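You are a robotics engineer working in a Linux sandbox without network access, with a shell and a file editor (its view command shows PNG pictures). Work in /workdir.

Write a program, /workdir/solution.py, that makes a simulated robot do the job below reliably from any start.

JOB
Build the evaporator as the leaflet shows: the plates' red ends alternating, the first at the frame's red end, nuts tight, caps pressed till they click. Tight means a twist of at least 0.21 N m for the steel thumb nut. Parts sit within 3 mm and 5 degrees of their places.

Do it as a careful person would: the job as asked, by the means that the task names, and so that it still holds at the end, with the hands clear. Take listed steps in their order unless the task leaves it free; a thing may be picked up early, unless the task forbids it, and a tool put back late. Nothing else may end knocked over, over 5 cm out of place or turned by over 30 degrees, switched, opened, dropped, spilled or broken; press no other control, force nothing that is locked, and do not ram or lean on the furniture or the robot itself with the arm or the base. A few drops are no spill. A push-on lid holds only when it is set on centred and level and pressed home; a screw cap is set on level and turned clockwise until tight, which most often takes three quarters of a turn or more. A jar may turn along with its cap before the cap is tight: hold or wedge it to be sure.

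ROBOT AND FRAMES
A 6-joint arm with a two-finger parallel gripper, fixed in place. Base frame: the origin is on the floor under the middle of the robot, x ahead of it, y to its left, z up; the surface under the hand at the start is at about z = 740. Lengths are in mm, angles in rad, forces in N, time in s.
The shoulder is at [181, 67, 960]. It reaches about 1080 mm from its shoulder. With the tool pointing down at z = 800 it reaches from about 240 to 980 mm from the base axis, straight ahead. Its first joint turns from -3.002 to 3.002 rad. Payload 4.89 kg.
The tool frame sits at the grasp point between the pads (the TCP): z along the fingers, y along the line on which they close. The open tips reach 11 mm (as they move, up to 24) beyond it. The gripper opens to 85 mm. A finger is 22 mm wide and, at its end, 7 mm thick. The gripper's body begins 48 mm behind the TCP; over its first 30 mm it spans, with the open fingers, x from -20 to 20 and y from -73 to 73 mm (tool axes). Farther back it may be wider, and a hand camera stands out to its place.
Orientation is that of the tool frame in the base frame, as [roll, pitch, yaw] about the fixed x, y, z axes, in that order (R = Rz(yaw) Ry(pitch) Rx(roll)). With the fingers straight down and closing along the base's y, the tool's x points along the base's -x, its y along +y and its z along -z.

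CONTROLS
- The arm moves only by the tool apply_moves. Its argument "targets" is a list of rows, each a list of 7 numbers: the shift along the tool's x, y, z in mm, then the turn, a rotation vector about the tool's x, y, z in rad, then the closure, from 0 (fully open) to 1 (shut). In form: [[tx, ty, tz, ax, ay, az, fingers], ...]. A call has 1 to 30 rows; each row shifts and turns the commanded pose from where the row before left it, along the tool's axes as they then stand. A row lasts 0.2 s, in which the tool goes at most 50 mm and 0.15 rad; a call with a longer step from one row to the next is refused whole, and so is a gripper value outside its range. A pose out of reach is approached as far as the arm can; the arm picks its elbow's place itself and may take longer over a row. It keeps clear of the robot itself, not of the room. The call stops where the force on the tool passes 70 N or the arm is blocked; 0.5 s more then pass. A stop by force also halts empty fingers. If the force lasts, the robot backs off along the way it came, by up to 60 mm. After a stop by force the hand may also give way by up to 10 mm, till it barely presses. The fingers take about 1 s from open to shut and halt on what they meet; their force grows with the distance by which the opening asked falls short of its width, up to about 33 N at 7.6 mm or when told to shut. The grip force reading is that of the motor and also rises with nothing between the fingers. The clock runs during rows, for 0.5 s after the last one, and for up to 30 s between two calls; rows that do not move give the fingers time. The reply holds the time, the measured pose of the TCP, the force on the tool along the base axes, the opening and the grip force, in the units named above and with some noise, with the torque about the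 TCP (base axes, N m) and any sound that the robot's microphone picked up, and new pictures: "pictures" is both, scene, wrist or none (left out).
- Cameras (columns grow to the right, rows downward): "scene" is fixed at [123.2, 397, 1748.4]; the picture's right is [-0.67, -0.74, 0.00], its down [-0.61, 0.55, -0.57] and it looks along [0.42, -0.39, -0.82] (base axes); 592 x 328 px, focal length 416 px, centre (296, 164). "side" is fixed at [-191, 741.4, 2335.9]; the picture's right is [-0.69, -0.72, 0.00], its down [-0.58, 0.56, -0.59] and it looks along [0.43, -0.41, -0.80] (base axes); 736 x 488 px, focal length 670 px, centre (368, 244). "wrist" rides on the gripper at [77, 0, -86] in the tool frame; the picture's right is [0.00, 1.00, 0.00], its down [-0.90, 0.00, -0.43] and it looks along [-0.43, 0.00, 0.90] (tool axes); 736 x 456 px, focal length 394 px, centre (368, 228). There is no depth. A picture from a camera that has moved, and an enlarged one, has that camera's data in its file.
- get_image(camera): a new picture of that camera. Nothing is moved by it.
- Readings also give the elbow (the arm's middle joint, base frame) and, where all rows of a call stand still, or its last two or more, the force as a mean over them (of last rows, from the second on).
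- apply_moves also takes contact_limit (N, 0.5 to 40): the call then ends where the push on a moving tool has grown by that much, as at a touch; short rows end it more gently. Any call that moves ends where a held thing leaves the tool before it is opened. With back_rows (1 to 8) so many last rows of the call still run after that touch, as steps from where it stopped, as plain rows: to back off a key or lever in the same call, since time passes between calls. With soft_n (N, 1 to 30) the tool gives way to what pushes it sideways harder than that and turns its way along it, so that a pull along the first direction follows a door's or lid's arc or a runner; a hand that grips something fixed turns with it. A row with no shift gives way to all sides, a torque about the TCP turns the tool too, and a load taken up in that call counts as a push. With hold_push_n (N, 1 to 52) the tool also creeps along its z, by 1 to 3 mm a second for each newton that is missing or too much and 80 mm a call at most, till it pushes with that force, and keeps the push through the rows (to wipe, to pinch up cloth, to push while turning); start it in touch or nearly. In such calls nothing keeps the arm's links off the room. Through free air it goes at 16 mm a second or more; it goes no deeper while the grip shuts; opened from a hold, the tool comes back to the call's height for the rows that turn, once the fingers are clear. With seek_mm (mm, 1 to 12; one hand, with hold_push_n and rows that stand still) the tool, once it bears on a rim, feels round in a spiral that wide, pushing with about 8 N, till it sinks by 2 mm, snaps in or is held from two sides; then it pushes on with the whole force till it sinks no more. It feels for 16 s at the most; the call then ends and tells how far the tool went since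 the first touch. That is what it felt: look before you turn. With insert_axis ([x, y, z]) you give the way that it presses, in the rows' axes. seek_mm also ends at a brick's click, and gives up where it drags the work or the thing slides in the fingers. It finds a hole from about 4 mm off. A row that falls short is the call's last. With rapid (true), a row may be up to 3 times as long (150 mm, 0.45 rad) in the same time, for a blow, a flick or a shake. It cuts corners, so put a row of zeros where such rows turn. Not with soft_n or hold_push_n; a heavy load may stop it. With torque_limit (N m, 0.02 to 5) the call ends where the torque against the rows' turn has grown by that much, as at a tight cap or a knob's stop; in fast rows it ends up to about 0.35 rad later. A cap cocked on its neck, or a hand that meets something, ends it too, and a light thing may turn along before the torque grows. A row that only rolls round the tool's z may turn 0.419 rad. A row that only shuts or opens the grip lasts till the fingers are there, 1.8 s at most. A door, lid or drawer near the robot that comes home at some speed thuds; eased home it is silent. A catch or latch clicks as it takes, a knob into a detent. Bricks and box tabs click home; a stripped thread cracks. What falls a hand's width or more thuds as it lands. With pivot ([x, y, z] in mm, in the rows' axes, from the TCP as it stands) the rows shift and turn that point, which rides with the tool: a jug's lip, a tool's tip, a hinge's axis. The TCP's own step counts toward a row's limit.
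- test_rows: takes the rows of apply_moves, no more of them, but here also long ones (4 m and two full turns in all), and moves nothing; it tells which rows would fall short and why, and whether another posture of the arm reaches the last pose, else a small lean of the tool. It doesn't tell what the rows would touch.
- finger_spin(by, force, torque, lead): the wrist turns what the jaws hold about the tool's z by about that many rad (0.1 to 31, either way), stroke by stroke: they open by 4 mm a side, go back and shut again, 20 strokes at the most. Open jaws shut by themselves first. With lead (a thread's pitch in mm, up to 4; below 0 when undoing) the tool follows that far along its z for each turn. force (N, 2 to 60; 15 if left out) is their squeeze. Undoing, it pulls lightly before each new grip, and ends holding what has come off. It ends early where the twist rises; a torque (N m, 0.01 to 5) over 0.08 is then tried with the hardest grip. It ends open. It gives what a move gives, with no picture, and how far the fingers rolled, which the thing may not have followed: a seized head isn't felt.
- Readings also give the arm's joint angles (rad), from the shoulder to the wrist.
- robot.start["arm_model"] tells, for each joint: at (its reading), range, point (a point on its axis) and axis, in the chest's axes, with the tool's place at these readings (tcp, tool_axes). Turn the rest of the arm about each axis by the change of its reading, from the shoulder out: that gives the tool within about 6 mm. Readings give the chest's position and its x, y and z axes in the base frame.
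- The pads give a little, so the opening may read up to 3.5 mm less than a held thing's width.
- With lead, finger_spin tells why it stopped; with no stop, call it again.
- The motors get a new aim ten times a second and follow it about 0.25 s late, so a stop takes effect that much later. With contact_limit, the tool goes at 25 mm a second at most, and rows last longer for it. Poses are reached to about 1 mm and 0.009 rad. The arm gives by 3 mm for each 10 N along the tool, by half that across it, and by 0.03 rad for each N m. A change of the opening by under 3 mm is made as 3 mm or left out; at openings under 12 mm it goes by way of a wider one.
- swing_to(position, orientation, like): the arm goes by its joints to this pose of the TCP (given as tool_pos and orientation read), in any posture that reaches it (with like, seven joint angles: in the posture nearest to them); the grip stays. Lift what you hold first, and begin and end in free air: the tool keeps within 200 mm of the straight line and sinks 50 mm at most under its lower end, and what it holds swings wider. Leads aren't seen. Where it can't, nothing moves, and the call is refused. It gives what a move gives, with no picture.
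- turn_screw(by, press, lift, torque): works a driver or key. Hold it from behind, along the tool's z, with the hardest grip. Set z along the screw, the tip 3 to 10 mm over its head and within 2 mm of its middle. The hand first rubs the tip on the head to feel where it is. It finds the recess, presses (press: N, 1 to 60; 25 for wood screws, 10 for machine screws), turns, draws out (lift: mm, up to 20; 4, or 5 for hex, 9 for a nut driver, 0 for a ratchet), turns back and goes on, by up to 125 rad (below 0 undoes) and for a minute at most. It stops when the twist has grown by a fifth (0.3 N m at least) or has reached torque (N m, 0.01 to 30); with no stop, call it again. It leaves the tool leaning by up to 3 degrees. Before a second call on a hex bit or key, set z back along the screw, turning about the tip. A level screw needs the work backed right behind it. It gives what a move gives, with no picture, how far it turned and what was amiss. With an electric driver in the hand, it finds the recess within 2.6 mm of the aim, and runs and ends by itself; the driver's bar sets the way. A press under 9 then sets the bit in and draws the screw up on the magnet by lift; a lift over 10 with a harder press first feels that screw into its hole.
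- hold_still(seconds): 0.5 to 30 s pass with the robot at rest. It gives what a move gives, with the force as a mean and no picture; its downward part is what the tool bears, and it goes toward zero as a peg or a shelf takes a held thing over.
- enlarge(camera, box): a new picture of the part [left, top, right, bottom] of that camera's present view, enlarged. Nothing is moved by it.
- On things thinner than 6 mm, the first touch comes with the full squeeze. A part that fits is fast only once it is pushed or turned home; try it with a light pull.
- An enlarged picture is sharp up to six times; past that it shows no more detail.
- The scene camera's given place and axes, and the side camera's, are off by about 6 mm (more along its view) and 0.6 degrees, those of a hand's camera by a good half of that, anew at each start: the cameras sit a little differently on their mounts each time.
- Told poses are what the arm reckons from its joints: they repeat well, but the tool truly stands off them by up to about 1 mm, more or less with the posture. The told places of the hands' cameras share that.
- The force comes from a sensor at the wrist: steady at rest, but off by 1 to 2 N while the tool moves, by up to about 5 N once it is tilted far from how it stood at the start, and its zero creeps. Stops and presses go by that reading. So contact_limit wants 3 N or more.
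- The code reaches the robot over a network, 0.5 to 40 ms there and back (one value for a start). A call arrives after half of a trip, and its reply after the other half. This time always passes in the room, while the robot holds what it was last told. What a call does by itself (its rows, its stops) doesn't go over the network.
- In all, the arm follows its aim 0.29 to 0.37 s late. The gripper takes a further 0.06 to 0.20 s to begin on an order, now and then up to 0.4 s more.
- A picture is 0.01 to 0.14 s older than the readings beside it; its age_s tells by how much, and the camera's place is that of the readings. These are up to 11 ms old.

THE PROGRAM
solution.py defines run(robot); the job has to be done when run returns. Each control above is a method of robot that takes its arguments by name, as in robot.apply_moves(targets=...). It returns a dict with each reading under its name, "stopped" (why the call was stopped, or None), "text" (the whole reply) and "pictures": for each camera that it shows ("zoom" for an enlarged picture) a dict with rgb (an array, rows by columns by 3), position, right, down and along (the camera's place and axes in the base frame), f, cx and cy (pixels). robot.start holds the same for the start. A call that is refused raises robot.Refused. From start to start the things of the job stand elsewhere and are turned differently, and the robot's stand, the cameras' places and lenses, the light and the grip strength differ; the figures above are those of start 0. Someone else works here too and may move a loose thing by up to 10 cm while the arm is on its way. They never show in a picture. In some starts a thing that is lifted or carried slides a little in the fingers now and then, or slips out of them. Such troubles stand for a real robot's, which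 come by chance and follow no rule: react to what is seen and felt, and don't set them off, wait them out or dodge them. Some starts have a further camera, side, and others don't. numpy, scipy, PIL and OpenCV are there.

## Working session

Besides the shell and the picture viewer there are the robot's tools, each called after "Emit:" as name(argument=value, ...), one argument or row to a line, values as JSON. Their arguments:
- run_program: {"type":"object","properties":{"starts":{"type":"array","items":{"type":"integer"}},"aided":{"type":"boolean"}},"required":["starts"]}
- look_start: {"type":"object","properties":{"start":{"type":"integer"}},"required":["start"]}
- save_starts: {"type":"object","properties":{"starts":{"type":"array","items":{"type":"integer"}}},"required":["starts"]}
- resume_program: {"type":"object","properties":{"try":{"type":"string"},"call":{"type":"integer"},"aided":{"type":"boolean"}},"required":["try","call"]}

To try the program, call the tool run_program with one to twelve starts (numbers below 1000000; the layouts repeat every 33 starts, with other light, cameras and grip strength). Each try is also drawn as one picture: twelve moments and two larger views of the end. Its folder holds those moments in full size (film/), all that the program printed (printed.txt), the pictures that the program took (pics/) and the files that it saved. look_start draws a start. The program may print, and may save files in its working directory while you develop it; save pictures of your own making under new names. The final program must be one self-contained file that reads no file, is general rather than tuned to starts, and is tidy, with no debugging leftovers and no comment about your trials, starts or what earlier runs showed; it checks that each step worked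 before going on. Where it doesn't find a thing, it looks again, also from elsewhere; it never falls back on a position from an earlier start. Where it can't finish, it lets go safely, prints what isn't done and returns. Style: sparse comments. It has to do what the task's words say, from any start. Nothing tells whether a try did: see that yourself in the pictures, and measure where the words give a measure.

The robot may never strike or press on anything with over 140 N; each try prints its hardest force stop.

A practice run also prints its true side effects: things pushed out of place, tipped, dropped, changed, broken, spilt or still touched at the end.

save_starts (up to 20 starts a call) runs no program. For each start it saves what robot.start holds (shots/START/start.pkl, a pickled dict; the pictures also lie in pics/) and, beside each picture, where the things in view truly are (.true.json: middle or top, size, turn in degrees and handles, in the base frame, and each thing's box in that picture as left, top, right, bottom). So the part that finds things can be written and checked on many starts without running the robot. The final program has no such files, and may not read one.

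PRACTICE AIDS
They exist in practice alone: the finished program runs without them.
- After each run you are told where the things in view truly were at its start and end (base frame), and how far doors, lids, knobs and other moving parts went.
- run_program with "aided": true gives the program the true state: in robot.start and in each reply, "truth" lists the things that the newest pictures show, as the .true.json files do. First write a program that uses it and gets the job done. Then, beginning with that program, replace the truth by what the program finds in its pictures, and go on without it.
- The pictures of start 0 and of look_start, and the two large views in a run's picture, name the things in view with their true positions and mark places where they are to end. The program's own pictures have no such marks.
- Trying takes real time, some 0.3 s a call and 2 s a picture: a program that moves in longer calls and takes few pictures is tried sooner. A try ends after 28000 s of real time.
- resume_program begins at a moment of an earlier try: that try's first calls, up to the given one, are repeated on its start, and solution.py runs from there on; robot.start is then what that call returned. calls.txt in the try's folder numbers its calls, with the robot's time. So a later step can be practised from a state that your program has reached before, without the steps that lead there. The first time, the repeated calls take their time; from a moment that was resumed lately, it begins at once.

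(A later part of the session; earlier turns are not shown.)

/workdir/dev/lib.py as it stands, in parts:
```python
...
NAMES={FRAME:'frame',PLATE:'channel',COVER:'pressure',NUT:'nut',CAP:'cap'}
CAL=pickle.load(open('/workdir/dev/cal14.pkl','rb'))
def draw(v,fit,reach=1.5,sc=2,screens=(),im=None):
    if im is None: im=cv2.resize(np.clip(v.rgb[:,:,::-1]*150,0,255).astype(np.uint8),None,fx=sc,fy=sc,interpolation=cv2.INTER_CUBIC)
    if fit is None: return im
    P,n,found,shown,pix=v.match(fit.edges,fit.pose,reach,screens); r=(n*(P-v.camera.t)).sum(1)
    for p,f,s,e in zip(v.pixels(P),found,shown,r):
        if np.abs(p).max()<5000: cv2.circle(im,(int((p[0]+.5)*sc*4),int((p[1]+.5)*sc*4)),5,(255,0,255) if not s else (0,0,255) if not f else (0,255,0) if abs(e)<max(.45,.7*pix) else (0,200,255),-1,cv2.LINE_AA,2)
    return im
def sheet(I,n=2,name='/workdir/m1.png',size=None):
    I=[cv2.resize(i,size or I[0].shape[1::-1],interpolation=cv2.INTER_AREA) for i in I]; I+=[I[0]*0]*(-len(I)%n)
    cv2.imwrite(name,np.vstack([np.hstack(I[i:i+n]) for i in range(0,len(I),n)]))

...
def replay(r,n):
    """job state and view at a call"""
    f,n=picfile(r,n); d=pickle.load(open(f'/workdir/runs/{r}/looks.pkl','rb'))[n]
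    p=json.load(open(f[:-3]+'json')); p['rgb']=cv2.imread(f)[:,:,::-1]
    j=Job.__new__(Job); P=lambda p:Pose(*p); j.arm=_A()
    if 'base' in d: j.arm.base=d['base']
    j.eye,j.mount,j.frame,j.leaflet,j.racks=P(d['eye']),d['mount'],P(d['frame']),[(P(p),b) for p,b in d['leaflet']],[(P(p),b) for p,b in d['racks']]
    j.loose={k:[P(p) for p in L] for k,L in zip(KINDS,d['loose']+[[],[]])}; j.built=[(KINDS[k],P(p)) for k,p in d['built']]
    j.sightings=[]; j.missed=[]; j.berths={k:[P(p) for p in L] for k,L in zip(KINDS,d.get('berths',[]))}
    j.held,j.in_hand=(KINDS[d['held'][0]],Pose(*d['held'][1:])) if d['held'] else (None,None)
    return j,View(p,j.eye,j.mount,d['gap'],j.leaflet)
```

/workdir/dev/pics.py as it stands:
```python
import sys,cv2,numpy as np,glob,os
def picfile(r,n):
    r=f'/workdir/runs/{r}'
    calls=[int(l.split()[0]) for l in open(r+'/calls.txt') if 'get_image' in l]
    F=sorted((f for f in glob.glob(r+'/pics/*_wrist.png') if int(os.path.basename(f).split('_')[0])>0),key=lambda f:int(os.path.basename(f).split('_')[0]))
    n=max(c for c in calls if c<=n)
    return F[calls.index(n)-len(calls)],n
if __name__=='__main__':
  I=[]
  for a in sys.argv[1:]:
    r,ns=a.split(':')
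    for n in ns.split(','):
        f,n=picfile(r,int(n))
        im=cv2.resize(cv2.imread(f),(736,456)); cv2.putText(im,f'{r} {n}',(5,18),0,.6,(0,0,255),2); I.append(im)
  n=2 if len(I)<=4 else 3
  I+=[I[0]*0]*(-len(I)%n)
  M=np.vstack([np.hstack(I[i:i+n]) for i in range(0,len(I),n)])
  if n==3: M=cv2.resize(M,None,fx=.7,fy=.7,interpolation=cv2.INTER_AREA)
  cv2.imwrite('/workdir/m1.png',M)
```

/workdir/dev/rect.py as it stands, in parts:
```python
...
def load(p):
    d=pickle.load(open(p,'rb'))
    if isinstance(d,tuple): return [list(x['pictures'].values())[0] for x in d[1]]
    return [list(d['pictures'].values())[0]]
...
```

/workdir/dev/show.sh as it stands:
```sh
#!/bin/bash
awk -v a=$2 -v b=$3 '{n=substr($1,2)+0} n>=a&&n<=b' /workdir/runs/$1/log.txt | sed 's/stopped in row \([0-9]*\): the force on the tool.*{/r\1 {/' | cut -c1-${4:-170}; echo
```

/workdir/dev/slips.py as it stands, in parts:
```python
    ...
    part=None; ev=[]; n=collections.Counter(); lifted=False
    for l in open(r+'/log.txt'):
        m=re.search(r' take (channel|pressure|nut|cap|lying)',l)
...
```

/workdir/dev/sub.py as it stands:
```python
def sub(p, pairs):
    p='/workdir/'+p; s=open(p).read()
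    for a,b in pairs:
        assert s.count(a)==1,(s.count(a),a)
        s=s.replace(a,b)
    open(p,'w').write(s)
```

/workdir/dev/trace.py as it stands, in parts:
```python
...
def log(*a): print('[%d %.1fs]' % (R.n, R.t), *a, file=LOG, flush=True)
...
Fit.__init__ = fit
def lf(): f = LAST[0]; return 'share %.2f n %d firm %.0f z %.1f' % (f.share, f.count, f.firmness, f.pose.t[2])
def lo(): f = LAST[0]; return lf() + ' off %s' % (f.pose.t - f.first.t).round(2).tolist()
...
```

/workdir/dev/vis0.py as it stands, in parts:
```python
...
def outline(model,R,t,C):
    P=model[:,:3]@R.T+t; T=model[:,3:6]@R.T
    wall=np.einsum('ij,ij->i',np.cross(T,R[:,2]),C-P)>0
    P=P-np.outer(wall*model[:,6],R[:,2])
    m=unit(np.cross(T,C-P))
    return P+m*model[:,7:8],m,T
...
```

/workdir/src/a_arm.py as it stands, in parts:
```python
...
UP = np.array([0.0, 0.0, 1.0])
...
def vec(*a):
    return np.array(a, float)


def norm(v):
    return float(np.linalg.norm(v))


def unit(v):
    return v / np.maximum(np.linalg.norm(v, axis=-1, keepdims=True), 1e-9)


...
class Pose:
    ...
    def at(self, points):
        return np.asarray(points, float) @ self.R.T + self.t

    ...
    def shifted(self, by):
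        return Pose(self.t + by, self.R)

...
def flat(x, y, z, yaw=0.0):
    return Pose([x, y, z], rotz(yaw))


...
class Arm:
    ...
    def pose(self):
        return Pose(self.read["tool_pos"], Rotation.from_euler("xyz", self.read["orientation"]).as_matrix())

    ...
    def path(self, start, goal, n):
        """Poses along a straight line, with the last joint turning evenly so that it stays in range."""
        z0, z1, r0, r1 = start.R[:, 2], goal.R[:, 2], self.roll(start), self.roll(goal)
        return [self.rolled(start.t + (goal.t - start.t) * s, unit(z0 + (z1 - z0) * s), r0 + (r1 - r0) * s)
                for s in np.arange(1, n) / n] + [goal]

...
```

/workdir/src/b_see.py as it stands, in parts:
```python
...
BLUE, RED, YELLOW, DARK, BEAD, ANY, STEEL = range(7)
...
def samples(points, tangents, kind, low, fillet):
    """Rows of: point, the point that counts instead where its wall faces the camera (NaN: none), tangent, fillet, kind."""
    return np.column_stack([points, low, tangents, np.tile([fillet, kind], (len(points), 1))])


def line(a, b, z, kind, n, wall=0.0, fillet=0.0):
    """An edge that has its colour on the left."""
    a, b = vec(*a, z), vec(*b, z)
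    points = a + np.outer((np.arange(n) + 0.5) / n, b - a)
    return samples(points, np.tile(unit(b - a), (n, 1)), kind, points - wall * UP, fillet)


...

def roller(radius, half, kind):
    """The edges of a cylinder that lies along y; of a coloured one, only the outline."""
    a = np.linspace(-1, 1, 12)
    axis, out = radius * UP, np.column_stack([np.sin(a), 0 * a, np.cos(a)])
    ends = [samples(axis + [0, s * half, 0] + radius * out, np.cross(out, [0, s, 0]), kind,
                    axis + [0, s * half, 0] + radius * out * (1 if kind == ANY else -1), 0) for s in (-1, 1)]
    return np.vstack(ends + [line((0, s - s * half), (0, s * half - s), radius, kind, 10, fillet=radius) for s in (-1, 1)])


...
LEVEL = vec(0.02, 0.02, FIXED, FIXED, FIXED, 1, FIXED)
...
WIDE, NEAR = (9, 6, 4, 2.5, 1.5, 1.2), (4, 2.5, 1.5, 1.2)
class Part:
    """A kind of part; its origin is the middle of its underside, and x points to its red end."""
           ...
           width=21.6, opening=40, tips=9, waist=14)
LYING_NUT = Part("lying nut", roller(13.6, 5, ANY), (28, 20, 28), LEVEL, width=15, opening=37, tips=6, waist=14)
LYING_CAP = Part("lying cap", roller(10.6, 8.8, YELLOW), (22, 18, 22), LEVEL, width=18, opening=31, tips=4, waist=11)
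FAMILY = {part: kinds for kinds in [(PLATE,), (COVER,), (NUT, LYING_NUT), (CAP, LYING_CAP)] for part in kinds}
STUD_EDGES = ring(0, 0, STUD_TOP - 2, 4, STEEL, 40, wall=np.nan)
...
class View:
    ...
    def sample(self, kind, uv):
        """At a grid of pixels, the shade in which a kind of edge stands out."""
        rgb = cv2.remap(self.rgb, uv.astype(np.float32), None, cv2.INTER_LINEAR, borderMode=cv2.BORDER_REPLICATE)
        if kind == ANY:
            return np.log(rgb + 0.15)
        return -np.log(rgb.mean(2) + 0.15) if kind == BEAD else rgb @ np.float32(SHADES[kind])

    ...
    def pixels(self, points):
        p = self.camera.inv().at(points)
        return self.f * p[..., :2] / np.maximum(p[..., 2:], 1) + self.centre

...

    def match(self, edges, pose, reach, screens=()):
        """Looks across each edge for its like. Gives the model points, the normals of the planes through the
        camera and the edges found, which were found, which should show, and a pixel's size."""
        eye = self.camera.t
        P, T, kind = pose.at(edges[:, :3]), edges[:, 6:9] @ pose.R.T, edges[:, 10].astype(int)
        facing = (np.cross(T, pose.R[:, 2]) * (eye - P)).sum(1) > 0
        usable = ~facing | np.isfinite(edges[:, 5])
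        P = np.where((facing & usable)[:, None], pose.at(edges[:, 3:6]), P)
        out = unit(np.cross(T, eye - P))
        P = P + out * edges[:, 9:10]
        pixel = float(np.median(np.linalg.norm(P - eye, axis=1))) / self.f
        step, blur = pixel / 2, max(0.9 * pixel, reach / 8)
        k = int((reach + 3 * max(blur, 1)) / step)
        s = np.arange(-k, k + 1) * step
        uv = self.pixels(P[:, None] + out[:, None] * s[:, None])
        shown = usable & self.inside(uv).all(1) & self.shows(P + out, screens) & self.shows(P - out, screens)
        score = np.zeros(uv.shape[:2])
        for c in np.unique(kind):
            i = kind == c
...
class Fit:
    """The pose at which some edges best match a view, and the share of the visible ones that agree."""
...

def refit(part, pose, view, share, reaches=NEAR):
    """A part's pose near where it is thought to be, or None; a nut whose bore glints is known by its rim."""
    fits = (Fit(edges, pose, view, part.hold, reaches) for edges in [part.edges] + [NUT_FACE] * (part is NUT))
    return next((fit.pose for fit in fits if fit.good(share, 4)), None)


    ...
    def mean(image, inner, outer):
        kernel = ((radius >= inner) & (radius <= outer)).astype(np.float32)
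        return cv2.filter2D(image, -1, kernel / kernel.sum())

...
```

```bash
cd /workdir && dev/show.sh 035_start77 1004 1062 220; python dev/pics.py 035_start77:1008,1012,1023,1033,1047,1058
```

```text
[1004 1654.6s]    frame True share 0.97 n 66 firm 5 z 795.8 off [-0.97, -1.38, -0.22] moved [0.0, 0.0] -0.0
[1004 1654.6s]  seated False share 0.29 n 14 firm 5 z 810.5 [-2.   2.5  0. ] r[ 0. -0.  0.]
[1006 1657.8s] SEARCHED cap 2 [('lying cap', '[ 531.9 -467.9  802. ] y-31.7 tilt0.0')]
[1006 1657.8s]  take lying cap [ 531.9 -467.9  802. ] y-31.7 tilt0.0
[1012 1669.3s]    ! {'contact_limit': 6} [521.5, -480.9, 841.9] F [0.3, 3.9, 0.7] gap 31.1 r8 {}
[1014 1670.5s]  take -> False share 0.77 n 34 firm 14 z 802.0 gap 30.8 lean 0.80 roll 0.75
[1016 1673.9s] SEARCHED cap 2 [('lying cap', '[ 533.4 -468.1  802. ] y146.6 tilt0.0')]
[1016 1673.9s]  take lying cap [ 533.4 -468.1  802. ] y146.6 tilt0.0
[1023 1683.8s]    ! {'contact_limit': 6} [534.0, -468.3, 847.4] F [-0.4, 1.3, 1.0] gap 30.4 r9 {}
[1025 1685.2s]  take -> False share 0.80 n 35 firm 13 z 802.0 gap 30.4 lean 0.01 roll -0.37
[1027 1686.7s] SEARCHED cap 2 [('lying cap', '[ 533.5 -468.3  802. ] y-32.9 tilt0.0')]
[1027 1686.7s]  take lying cap [ 533.5 -468.3  802. ] y-32.9 tilt0.0
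[1033 1695.0s]    ! {'contact_limit': 6} [533.5, -468.7, 847.1] F [-0.3, 1.4, 1.0] gap 30.8 r9 {}
[1035 1696.4s]  take -> False share 0.82 n 36 firm 13 z 802.0 gap 31.1 lean 0.00 roll -0.37
[1037 1697.9s] SEARCHED cap 2 [('lying cap', '[ 533.6 -468.6  802. ] y146.2 tilt0.0')]
[1037 1697.9s]  take lying cap [ 533.6 -468.6  802. ] y146.2 tilt0.0
[1047 1713.4s]    ! {'contact_limit': 6} [521.7, -483.6, 842.9] F [1.6, 3.1, 2.2] gap 31.7 r8 {}
[1049 1714.6s]  take -> False share 0.77 n 34 firm 13 z 802.0 gap 31.7 lean 0.90 roll 0.70
[1051 1717.9s] SEARCHED cap 2 [('lying cap', '[ 533.8 -468.3  802. ] y-32.9 tilt0.0')]
[1051 1717.9s]  take lying cap [ 533.8 -468.3  802. ] y-32.9 tilt0.0
[1058 1728.2s]    ! {'contact_limit': 6} [546.8, -477.2, 847.8] F [-1.3, 1.0, 1.5] gap 31.7 r7 {}
[1060 1729.4s]  take -> False share 0.95 n 42 firm 18 z 802.0 gap 31.7 lean 0.80 roll -0.21
[1062 1731.5s] SEARCHED cap 2 [('lying cap', '[ 533.7 -468.5  802. ] y-33.4 tilt0.0')]
[1062 1731.5s]  take lying cap [ 533.7 -468.5  802. ] y-33.4 tilt0.0
```

View /workdir/m1.png

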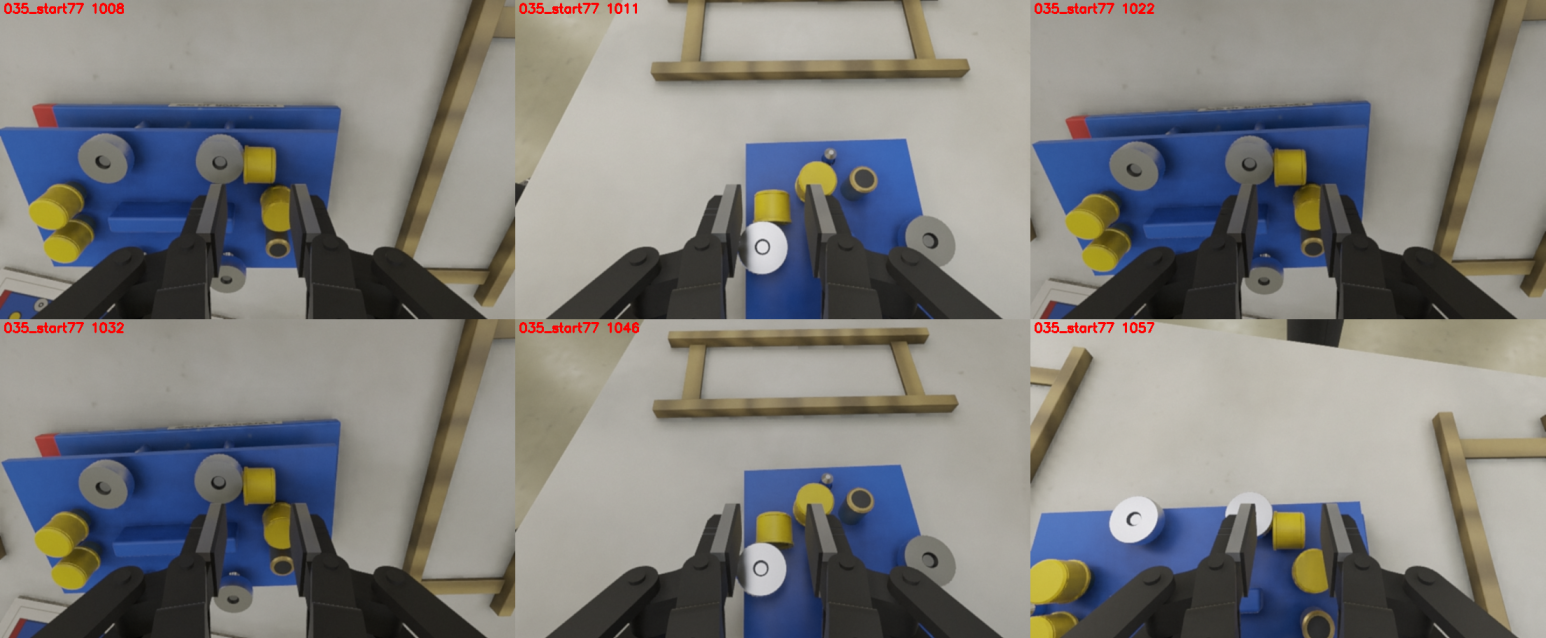

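```bash
cd /workdir && dev/show.sh 035_start57 369 456 200 | grep -v SEARCHED; dev/show.sh 035_start63 858 904 200| grep -v SEARCHED; python dev/pics.py 035_start57:378,389 035_start63:864,872 035_start68:313,321
```

```text
[369 531.5s] PUT ASIDE at [ 742.5 -418.3  874.5]
[371 533.8s]  take nut [ 813.7 -370.   740. ] y-0.0 tilt0.0
[380 551.9s]  take -> False share 0.97 n 31 firm 10 z 740.0 gap 45.9 lean 0.00 roll -0.36
[384 560.2s]  take nut [ 808.5 -363.9  740. ] y-0.0 tilt0.0
[391 577.9s]  take -> False share 0.20 n 11 firm 2 z 740.0 gap 45.9 lean 0.00 roll -0.75
[395 586.8s]  take nut [ 808.8 -363.8  740. ] y-0.0 tilt0.0
[403 605.6s]  take -> False share 0.18 n 10 firm 3 z 740.0 gap 45.9 lean 0.00 roll -0.75
[409 623.7s]  take nut [ 803.  -374.4  740. ] y-0.0 tilt0.0
[415 640.0s]    ! {'contact_limit': 6} [812.8, -368.2, 774.3] F [-1.2, -0.4, 0.3] gap 45.9 r10 {}
[417 641.8s]  take -> False share 1.00 n 32 firm 13 z 740.0 gap 45.9 lean 0.20 roll -0.70
[419 643.7s]  take lying nut [ 814.5 -371.2  740. ] y-104.8 tilt0.0
[421 650.6s]  take -> False share 0.34 n 15 firm 6 z 740.0 gap 37.3 lean 0.00 roll 1.22
[425 663.4s]  take nut [ 809.7 -362.5  740. ] y0.0 tilt0.0
[440 688.4s]    held False share 0.34 n 16 firm 5 z 740.2 moved [0.0, 0.0, 0.0] [0. 0. 0.] gap 27.3
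[442 692.1s]  take -> True share 0.34 n 16 firm 5 z 740.2 gap 27.3 lean 0.30 roll -0.06
[444 694.2s]    held False share 0.50 n 17 firm 5 z 853.5 moved [0.0, 0.0, 0.0] [0. 0. 0.] gap 27.3
[456 717.9s] PUT ASIDE at [ 354.4 -659.3  873.7]

[858 1396.1s] PUT ASIDE at [ 429.6 -604.2  882.2]
[860 1397.8s]  take cap [ 432.5 -608.6  740. ] y-0.0 tilt0.0
[866 1405.6s]  take -> False share 0.02 n 1 firm -0 z 740.0 gap 40.0 lean 0.00 roll -0.43
[868 1407.1s]  take cap [ 432.6 -608.7  740. ] y-0.0 tilt0.0
[874 1414.9s]  take -> False share 0.08 n 4 firm 1 z 740.0 gap 39.5 lean 0.00 roll -0.43
[876 1416.3s]  take cap [ 432.5 -608.6  740. ] y-0.0 tilt0.0
[882 1424.1s]  take -> False share 0.04 n 2 firm 0 z 740.0 gap 40.3 lean 0.00 roll -0.43
[884 1425.5s]  take cap [ 432.6 -608.6  740. ] y-0.0 tilt0.0
[890 1433.2s]  take -> False share 0.33 n 16 firm 4 z 740.0 gap 40.0 lean 0.00 roll -0.43
[892 1434.7s]  take cap [ 432.6 -608.8  740. ] y0.0 tilt0.0
[903 1447.7s]  take -> False share 0.08 n 4 firm 0 z 740.0 gap 40.3 lean 0.00 roll -0.43
```

View /workdir/m1.png

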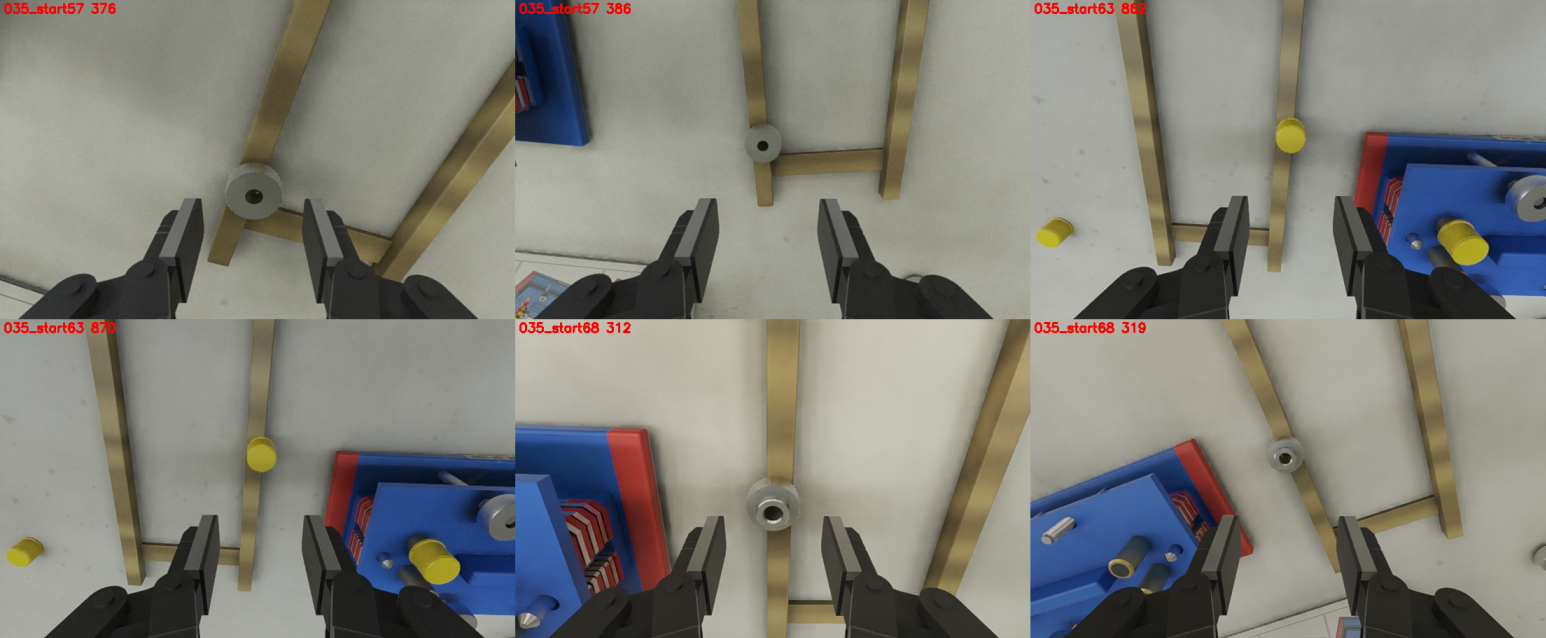

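```bash
cd /workdir && cp -r src /tmp/src_v7 && cat > dev/ly.py <<'EOF'
import sys,re,glob,os,pickle
sys.path.insert(0,'/workdir/dev')
from lib import *
ev=[]
for d in sorted(glob.glob('/workdir/runs/0[23]*_start*')):
    if not os.path.exists(d+'/looks.pkl') or not os.path.exists(d+'/log.txt'): continue
    L=open(d+'/log.txt').read().split('\n'); looks=pickle.load(open(d+'/looks.pkl','rb'))
    for i,l in enumerate(L):
        m=re.match(r'\[(\d+) .*take lying nut \[ *([-\d.]+) +([-\d.]+) +([-\d.]+) *\] y([-\d.]+)',l)
        if not m: continue
        n=int(m[1]); e=next((x for x in L[i+1:] if 'take ->' in x or 'SLIPPED' in x or 'DROPPED' in x),None)
        if e is None: continue
        n2=int(e[1:].split()[0])
        ev.append((os.path.basename(d),n,[c for c in looks if n<c<=n2],[float(m[k]) for k in (2,3,4,5)],'True' in e))
pickle.dump(ev,open('/workdir/dev/ly.pkl','wb'))
print(len(ev),sum(e[4] for e in ev))
seen=set(); I=[]
for k,(r,n,cs,p,ok) in enumerate(ev):
    key=(r,round(p[0]/30),round(p[1]/30))
    if key in seen or not cs: continue
    seen.add(key)
    try: j,v=replay(r,cs[0])
    except Exception as x: continue
    uv=v.pixels(vec(*p[:3])+13*UP); im=draw(v,None,sc=1)
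    c=cv2.getRectSubPix(im,(90,90),tuple(map(float,np.clip(uv,0,[735,455])))); c=cv2.resize(c,(120,120)); cv2.putText(c,str(k),(2,12),0,.45,(0,160,0) if ok else (0,0,255),1); I.append(c)
print(len(I)); sheet(I,12)
EOF
python dev/ly.py
```

```text
166 3
70
```

View /workdir/m1.png

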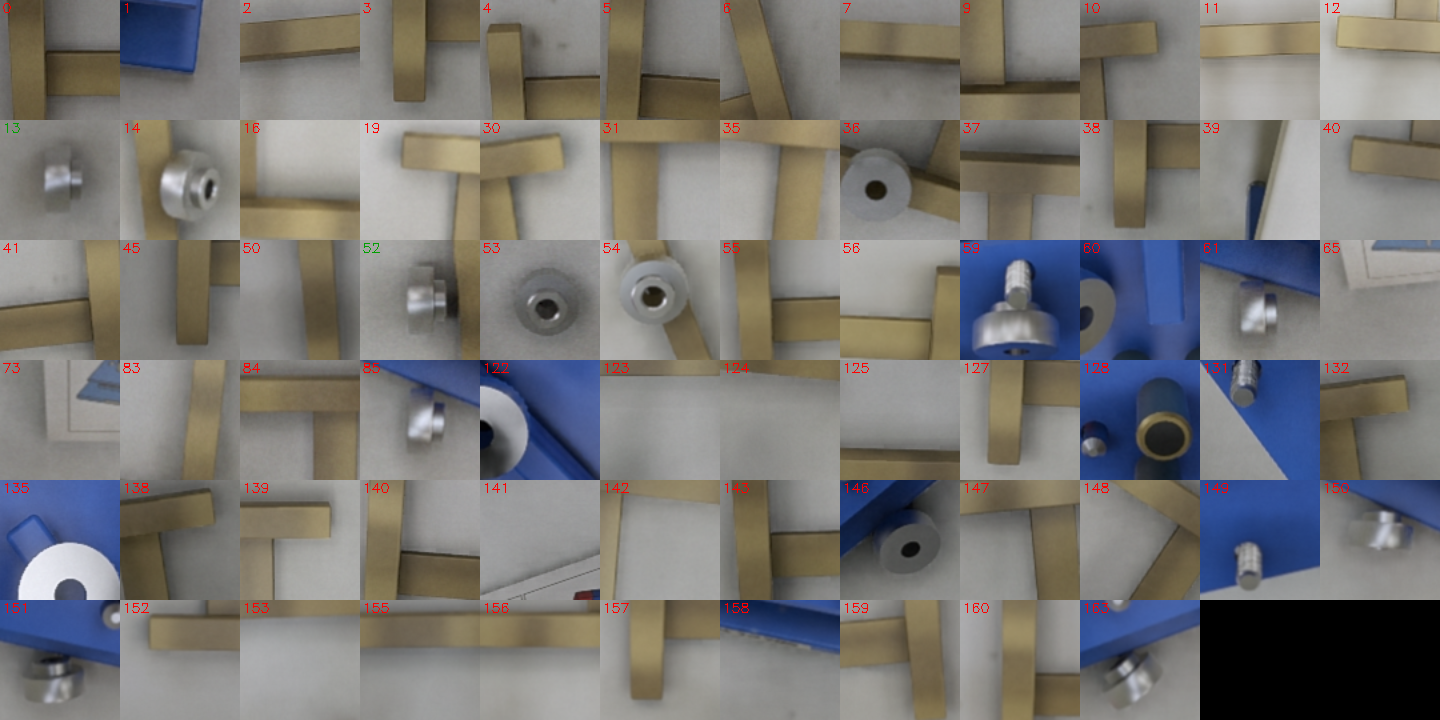

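```bash
cd /workdir && cat dev/sub.py && cat > /tmp/e1.py <<'EOF'
import sys; sys.path.insert(0,'/workdir/dev')
from sub import sub
sub('src/b_see.py',[
('''def roller(radius, half, kind):
    """The edges of a cylinder that lies along y; of a coloured one, only the outline."""
    a = np.linspace(-1, 1, 12)
    axis, out = radius * UP, np.column_stack([np.sin(a), 0 * a, np.cos(a)])
    ends = [samples(axis + [0, s * half, 0] + radius * out, np.cross(out, [0, s, 0]), kind,
                    axis + [0, s * half, 0] + radius * out * (1 if kind == ANY else -1), 0) for s in (-1, 1)]
    return np.vstack(ends + [line((0, s - s * half), (0, s * half - s), radius, kind, 10, fillet=radius) for s in (-1, 1)])
''','''def roller(y, z, radius, half, kind, n):
    """The edges of a cylinder that lies along y; of a coloured one, only the outline."""
    a = np.linspace(-1, 1, n + 2)
    out = np.column_stack([np.sin(a), 0 * a, np.cos(a)])
    ends = [samples(vec(0, y + s * half, z) + radius * out, np.cross(out, [0, s, 0]), kind,
                    vec(0, y + s * half, z) + radius * out * (1 if kind == ANY else -1), 0) for s in (-1, 1)]
    sides = [line((0, y + s - s * half), (0, y + s * half - s), z, kind, n, fillet=radius) for s in (-1, 1)]
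    return np.vstack(ends + sides)
'''),
('''LYING_NUT = Part("lying nut", roller(13.6, 5, ANY), (28, 20, 28), LEVEL, width=15, opening=37, tips=6, waist=14)
LYING_CAP = Part("lying cap", roller(10.6, 8.8, YELLOW), (22, 18, 22), LEVEL, width=18, opening=31, tips=4, waist=11)
''','''LYING_NUT = Part("lying nut", np.vstack([roller(-2.5, 13.6, 13.6, 5, ANY, 10), roller(5, 13.6, 8.3, 2.5, ANY, 5)]),
                 (28, 15, 28), LEVEL, width=15, opening=35, tips=6, waist=14)
LYING_CAP = Part("lying cap", roller(0, 10.6, 10.6, 8.8, YELLOW, 10), (22, 18, 22), LEVEL,
                 width=18, opening=31, tips=4, waist=11)
''')])
EOF
python /tmp/e1.py && cat > dev/ly2.py <<'EOF'
import sys,re,glob,os,pickle
sys.path.insert(0,'/workdir/dev')
from lib import *
ev=pickle.load(open('/workdir/dev/ly.pkl','rb'))
I=[]
for k in [13,14,52,61,62,63,64,66,68,70,85,86,87,150,151,163,164]:
    r,n,cs,p,ok=ev[k]
    for c in cs[:3]:
        j,v=replay(r,c)
        if j.held: continue
        fits=[Fit(LYING_NUT.edges,flat(*p[:3],np.radians(p[3])+t)@Pose([0,d,0]),v,LEVEL,WIDE[1:]) for t in (0,np.pi,.4,-.4,np.pi+.4,np.pi-.4) for d in (-2,2)]
        f=max(fits,key=lambda f:f.count)
        tint=np.ptp(v.sample(ANY,v.pixels(f.pose.at([[[x,y,13.6+np.sqrt(13.6**2-x*x)] for x in (-8,-4,0,4,8)] for y in (-5,-2.5,0)]))),axis=2)
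        print(k,r,c,'share %.2f n %d firm %.0f'%(f.share,f.count,f.firmness),f.pose.t,round(np.degrees(f.pose.yaw)),'tint %.2f'%np.median(tint))
        uv=v.pixels(f.pose.t+13*UP); im=draw(v,f,sc=3); s=int(3*50*v.f/norm(f.pose.t-v.camera.t))
        c=cv2.resize(cv2.getRectSubPix(im,(s,s),tuple(map(float,3*uv))),(220,220)); cv2.putText(c,str(k),(2,12),0,.45,(0,0,255),1); I.append(c)
sheet(I,7)
EOF
python dev/ly2.py
```

```text
def sub(p, pairs):
    p='/workdir/'+p; s=open(p).read()
    for a,b in pairs:
        assert s.count(a)==1,(s.count(a),a)
        s=s.replace(a,b)
    open(p,'w').write(s)
13 032_start71 456 share 0.69 n 47 firm 17 [ 851.46 -406.97  740.  ] -67 tint 0.06
13 032_start71 459 share 0.79 n 54 firm 22 [ 851.56 -406.18  740.  ] -68 tint 0.08
13 032_start71 464 share 0.72 n 49 firm 14 [ 851.46 -406.09  740.  ] -68 tint 0.08
14 035_start52 278 share 0.38 n 26 firm 11 [ 720.77 -125.49  740.  ] 27 tint 0.03
52 035_start66 296 share 0.82 n 56 firm 20 [576.48 190.27 740.  ] -5 tint 0.05
52 035_start66 303 share 0.74 n 50 firm 17 [576.53 190.29 740.  ] -5 tint 0.06
52 035_start66 305 share 0.72 n 49 firm 13 [576.37 190.12 740.  ] -5 tint 0.05
61 035_start71 308 share 0.43 n 29 firm 10 [ 547.97 -447.33  740.  ] -170 tint 0.05
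62 035_start71 310 share 0.53 n 36 firm 10 [ 551.19 -449.86  740.  ] 71 tint 0.05
63 035_start71 314 share 0.87 n 59 firm 27 [ 552.69 -445.84  740.  ] 72 tint 0.05
64 035_start71 318 share 0.82 n 56 firm 26 [ 552.54 -445.58  740.  ] 72 tint 0.04
64 035_start71 322 share 0.69 n 47 firm 14 [ 551.12 -449.95  740.  ] 73 tint 0.06
64 035_start71 326 share 0.68 n 46 firm 14 [ 551.53 -449.61  740.  ] 73 tint 0.05
66 035_start71 334 share 0.65 n 44 firm 19 [ 551.33 -448.91  740.  ] 73 tint 0.07
68 035_start71 338 share 0.47 n 32 firm 14 [ 553.97 -453.28  740.  ] -115 tint 0.07
70 035_start71 342 share 0.47 n 32 firm 15 [ 554.6  -447.99  740.  ] 54 tint 0.04
85 035_start71 443 share 0.53 n 36 firm 17 [ 555.29 -448.73  740.  ] -120 tint 0.05
86 035_start71 445 share 0.50 n 34 firm 9 [ 550.57 -451.56  740.  ] 73 tint 0.08
87 035_start71 447 share 0.50 n 34 firm 13 [ 550.31 -451.75  740.  ] 72 tint 0.08
150 035_start77 303 share 0.53 n 36 firm 13 [ 615.89 -432.24  740.  ] 168 tint 0.03
151 035_start77 305 share 0.41 n 28 firm 12 [ 611.63 -438.27  740.  ] 95 tint 0.05
151 035_start77 309 share 0.37 n 25 firm 10 [ 611.95 -441.35  740.  ] 53 tint 0.12
163 035_start77 670 share 0.49 n 33 firm 8 [ 608.17 -430.63  740.  ] 175 tint 0.03
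164 035_start77 696 share 0.41 n 28 firm 12 [ 391.23 -818.77  740.  ] -39 tint 0.37
```

View /workdir/m1.png

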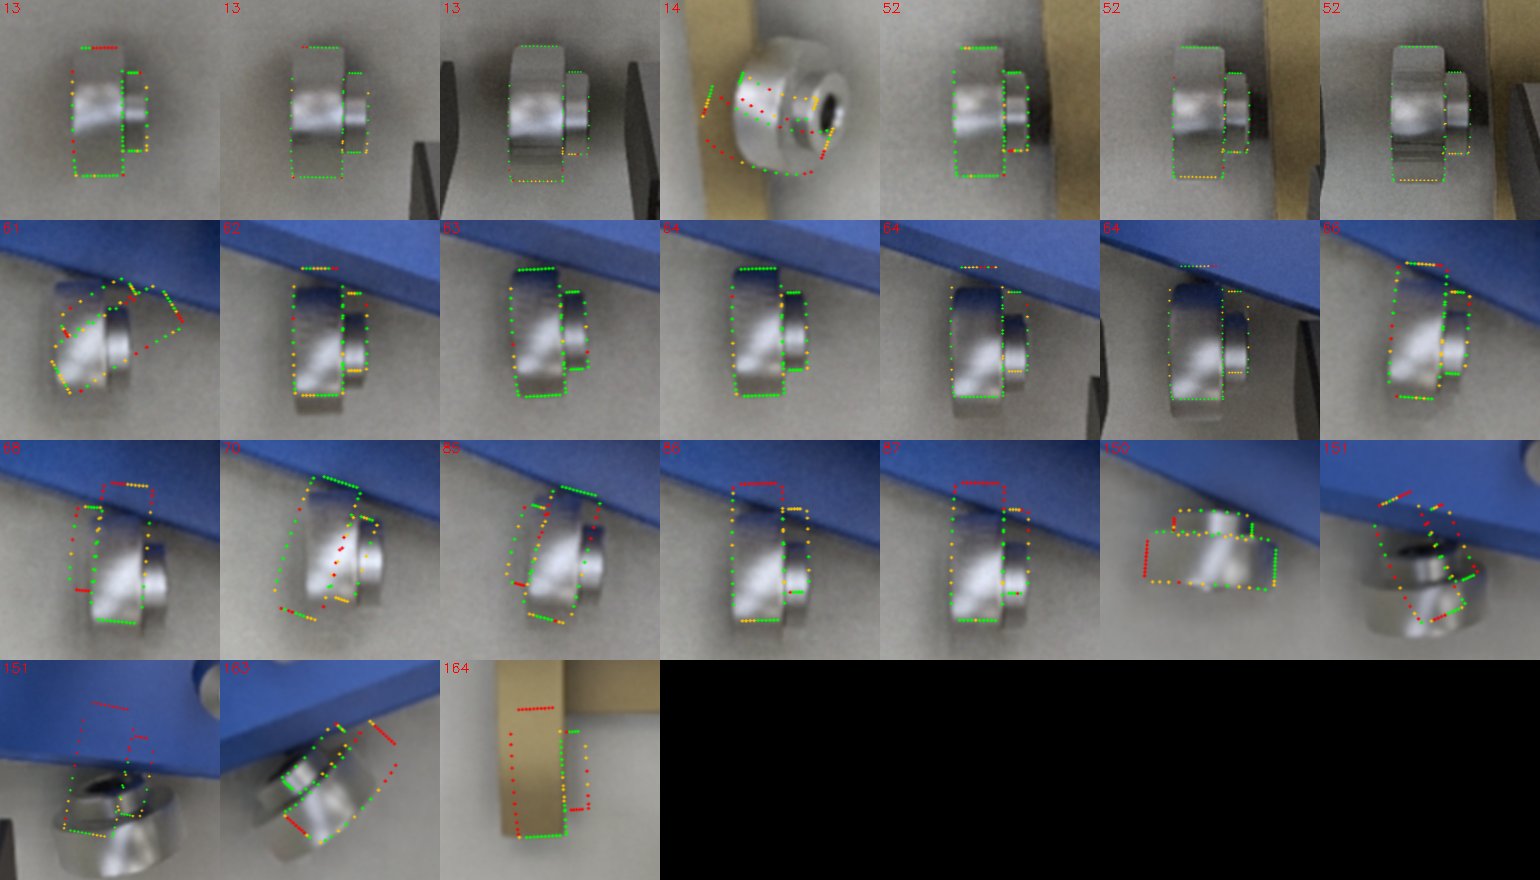

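```bash
cd /workdir && cat > /tmp/e2.py <<'EOF'
import sys; sys.path.insert(0,'/workdir/dev')
from sub import sub
sub('src/b_see.py',[
('''    def match(self, edges, pose, reach, screens=()):
        """Looks across each edge for its like. Gives the model points, the normals of the planes through the
        camera and the edges found, which were found, which should show, and a pixel's size."""
        eye = self.camera.t
        P, T, kind = pose.at(edges[:, :3]), edges[:, 6:9] @ pose.R.T, edges[:, 10].astype(int)
        facing = (np.cross(T, pose.R[:, 2]) * (eye - P)).sum(1) > 0
        usable = ~facing | np.isfinite(edges[:, 5])
        P = np.where((facing & usable)[:, None], pose.at(edges[:, 3:6]), P)
        out = unit(np.cross(T, eye - P))
        P = P + out * edges[:, 9:10]
''','''    def outline(self, edges, pose):
        """Edges as they show from here: their points, the ways along and across them, and which of them count."""
        P, T = pose.at(edges[:, :3]), edges[:, 6:9] @ pose.R.T
        facing = (np.cross(T, pose.R[:, 2]) * (self.camera.t - P)).sum(1) > 0
        usable = ~facing | np.isfinite(edges[:, 5])
        P = np.where((facing & usable)[:, None], pose.at(edges[:, 3:6]), P)
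        out = unit(np.cross(T, self.camera.t - P))
        return P + out * edges[:, 9:10], T, out, usable

    def match(self, edges, pose, reach, screens=()):
        """Looks across each edge for its like. Gives the model points, the normals of the planes through the
        camera and the edges found, which were found, which should show, and a pixel's size."""
        eye, kind = self.camera.t, edges[:, 10].astype(int)
        P, T, out, usable = self.outline(edges, pose)
'''),
('''def refit(part''','''def sweep(edges, pose, view):
    """The shift and turn, on its level, at which most of a part's faint edges show; one strong edge counts little."""
    shifts = np.mgrid[-10:10.1:0.8, -10:10.1:0.8, 0:1].reshape(3, -1).T
    moves = (view.pixels(pose.t + shifts) - view.pixels(pose.t))[:, None]
    shade = -view.sample(BEAD, np.dstack(np.meshgrid(*map(np.arange, view.rgb.shape[1::-1]))))
    shade, best = cv2.GaussianBlur(shade, (0, 0), 0.8), []
    for turn in np.arange(0, 6.28, 0.2):
        turned = pose @ flat(0, 0, 0, turn)
        P, T, out, _ = view.outline(edges, turned)
        across, along = (np.abs(np.subtract(*(cv2.remap(shade, np.float32(view.pixels(P + s * way) + moves), None, 1)
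                                              for s in (-0.8, 0.8)))) for way in (out, T))
        score = (across - along).clip(-0.02, 0.08).mean(1)
        best.append((score.max(), turned.shifted(shifts[score.argmax()])))
    return max(best, key=lambda b: b[0])


def refit(part''')])
EOF
python /tmp/e2.py && cat > dev/ly2.py <<'EOF'
import sys,re,glob,os,pickle
sys.path.insert(0,'/workdir/dev')
from lib import *
ev=pickle.load(open('/workdir/dev/ly.pkl','rb'))
I=[]
for k in [13,14,52,61,62,63,64,66,68,70,85,86,87,150,151,163,164,0,1,3,19,65,73,128,131,149,53,146]:
    r,n,cs,p,ok=ev[k]
    for c in cs[:3]:
        j,v=replay(r,c)
        if j.held: continue
        t=time.time(); sc,q=sweep(LYING_NUT.edges,flat(*p[:3]),v); t=time.time()-t
        f=Fit(LYING_NUT.edges,q,v,LEVEL,NEAR[2:])
        tint=np.ptp(v.sample(ANY,v.pixels(f.pose.at([[[x,y,13.6+np.sqrt(13.6**2-x*x)] for x in (-8,-4,0,4,8)] for y in (-5,-2.5,0)]))),axis=2)
        print(k,r,c,'sc %.3f share %.2f n %d firm %.0f'%(sc,f.share,f.count,f.firmness),f.pose.t,round(np.degrees(f.pose.yaw)),'tint %.2f t %.2f'%(np.median(tint),t))
        uv=v.pixels(f.pose.t+13*UP); im=draw(v,f,sc=3); s=int(3*50*v.f/norm(f.pose.t-v.camera.t))
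        c=cv2.resize(cv2.getRectSubPix(im,(s,s),tuple(map(float,3*uv))),(170,170)); cv2.putText(c,str(k),(2,12),0,.45,(0,0,255),1); I.append(c)
sheet(I,9)
EOF
python dev/ly2.py
```

```text
13 032_start71 456 sc 0.049 share 0.44 n 30 firm 4 [ 848.03 -398.12  740.  ] -69 tint 0.04 t 0.10
13 032_start71 459 sc 0.056 share 0.81 n 55 firm 21 [ 851.53 -406.19  740.  ] -68 tint 0.08 t 0.09
13 032_start71 464 sc 0.063 share 0.68 n 46 firm 11 [ 845.37 -404.14  740.  ] 112 tint 0.05 t 0.10
14 035_start52 278 sc 0.046 share 0.38 n 26 firm 10 [ 724.74 -129.47  740.  ] -47 tint 0.06 t 0.09
52 035_start66 296 sc 0.057 share 0.82 n 56 firm 20 [576.48 190.27 740.  ] -5 tint 0.05 t 0.09
52 035_start66 303 sc 0.059 share 0.74 n 50 firm 17 [576.53 190.29 740.  ] -5 tint 0.06 t 0.10
52 035_start66 305 sc 0.071 share 0.78 n 53 firm 15 [572.02 190.51 740.  ] -5 tint 0.05 t 0.10
61 035_start71 308 sc 0.045 share 0.46 n 31 firm 8 [ 551.69 -447.63  740.  ] 71 tint 0.06 t 0.09
62 035_start71 310 sc 0.065 share 0.82 n 56 firm 26 [ 552.53 -445.81  740.  ] 72 tint 0.04 t 0.09
63 035_start71 314 sc 0.062 share 0.65 n 44 firm 14 [ 551.15 -450.48  740.  ] 71 tint 0.06 t 0.09
64 035_start71 318 sc 0.067 share 0.82 n 56 firm 26 [ 552.52 -445.57  740.  ] 72 tint 0.04 t 0.10
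64 035_start71 322 sc 0.064 share 0.68 n 46 firm 15 [ 551.1  -449.92  740.  ] 72 tint 0.06 t 0.10
64 035_start71 326 sc 0.062 share 0.71 n 48 firm 14 [ 551.62 -449.29  740.  ] 71 tint 0.05 t 0.10
66 035_start71 334 sc 0.049 share 0.60 n 41 firm 18 [ 551.3  -448.86  740.  ] 73 tint 0.07 t 0.09
68 035_start71 338 sc 0.045 share 0.50 n 34 firm 14 [ 551.18 -449.25  740.  ] 76 tint 0.06 t 0.09
70 035_start71 342 sc 0.050 share 0.68 n 46 firm 19 [ 552.52 -445.19  740.  ] 70 tint 0.05 t 0.09
85 035_start71 443 sc 0.053 share 0.69 n 47 firm 21 [ 552.75 -445.4   740.  ] 71 tint 0.06 t 0.09
86 035_start71 445 sc 0.052 share 0.59 n 40 firm 17 [ 551.65 -448.11  740.  ] 70 tint 0.07 t 0.09
87 035_start71 447 sc 0.047 share 0.47 n 32 firm 6 [ 551.57 -447.98  740.  ] 71 tint 0.07 t 0.09
150 035_start77 303 sc 0.045 share 0.22 n 15 firm 4 [ 621.32 -434.03  740.  ] 73 tint 0.03 t 0.09
151 035_start77 305 sc 0.052 share 0.46 n 31 firm 10 [ 620.07 -433.77  740.  ] 158 tint 0.05 t 0.10
151 035_start77 309 sc 0.054 share 0.68 n 46 firm 17 [ 616.19 -432.09  740.  ] 165 tint 0.05 t 0.09
163 035_start77 670 sc 0.051 share 0.74 n 50 firm 20 [ 615.56 -431.98  740.  ] 166 tint 0.05 t 0.09
164 035_start77 696 sc 0.035 share 0.40 n 27 firm 12 [ 391.3  -818.69  740.  ] -39 tint 0.37 t 0.09
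0 023_start22 490 sc 0.040 share 0.31 n 21 firm 6 [ 813.22 -368.19  740.  ] 141 tint 0.39 t 0.10
1 023_start22 498 sc 0.045 share 0.51 n 35 firm 15 [ 626.45 -417.87  740.  ] 43 tint 0.79 t 0.09
1 023_start22 506 sc 0.034 share 0.41 n 28 firm 11 [ 641.8  -405.78  740.  ] 136 tint 0.06 t 0.10
1 023_start22 508 sc 0.036 share 0.32 n 20 firm 6 [ 637.09 -414.43  740.  ] -33 tint 0.88 t 0.09
3 023_start22 526 sc 0.038 share 0.38 n 26 firm 11 [ 415.04 -776.39  740.  ] -41 tint 0.37 t 0.09
19 035_start52 344 sc 0.031 share 0.24 n 16 firm 7 [ 397.16 -693.17  740.  ] 141 tint 0.04 t 0.09
65 035_start71 330 sc 0.028 share 0.47 n 17 firm 0 [ 615.12 -585.93  740.  ] 50 tint 0.06 t 0.09
73 035_start71 349 sc 0.044 share 0.00 n 0 firm 0 [ 631.34 -584.55  740.  ] -39 tint 0.04 t 0.10
128 035_start76 343 sc 0.045 share 0.44 n 30 firm 12 [ 543.06 -475.13  802.  ] -38 tint 0.15 t 0.09
131 035_start76 370 sc 0.028 share 0.28 n 19 firm 4 [ 610.82 -487.17  802.  ] -115 tint 0.90 t 0.10
149 035_start77 301 sc 0.038 share 0.34 n 23 firm 7 [ 545.13 -584.14  802.  ] -45 tint 0.94 t 0.10
53 035_start66 373 sc 0.046 share 0.46 n 31 firm 10 [660.3  153.91 740.  ] -28 tint 0.04 t 0.09
53 035_start66 377 sc 0.050 share 0.44 n 30 firm 10 [658.24 146.92 740.  ] -143 tint 0.05 t 0.09
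53 035_start66 380 sc 0.054 share 0.46 n 31 firm 9 [653.35 152.45 740.  ] -151 tint 0.06 t 0.09
146 035_start76 630 sc 0.040 share 0.34 n 23 firm 10 [ 686.55 -355.23  740.  ] -68 tint 0.63 t 0.09
146 035_start76 633 sc 0.041 share 0.43 n 29 firm 12 [ 692.01 -354.21  740.  ] 137 tint 0.03 t 0.09
146 035_start76 637 sc 0.045 share 0.38 n 26 firm 11 [ 693.46 -354.24  740.  ] 145 tint 0.03 t 0.09
```

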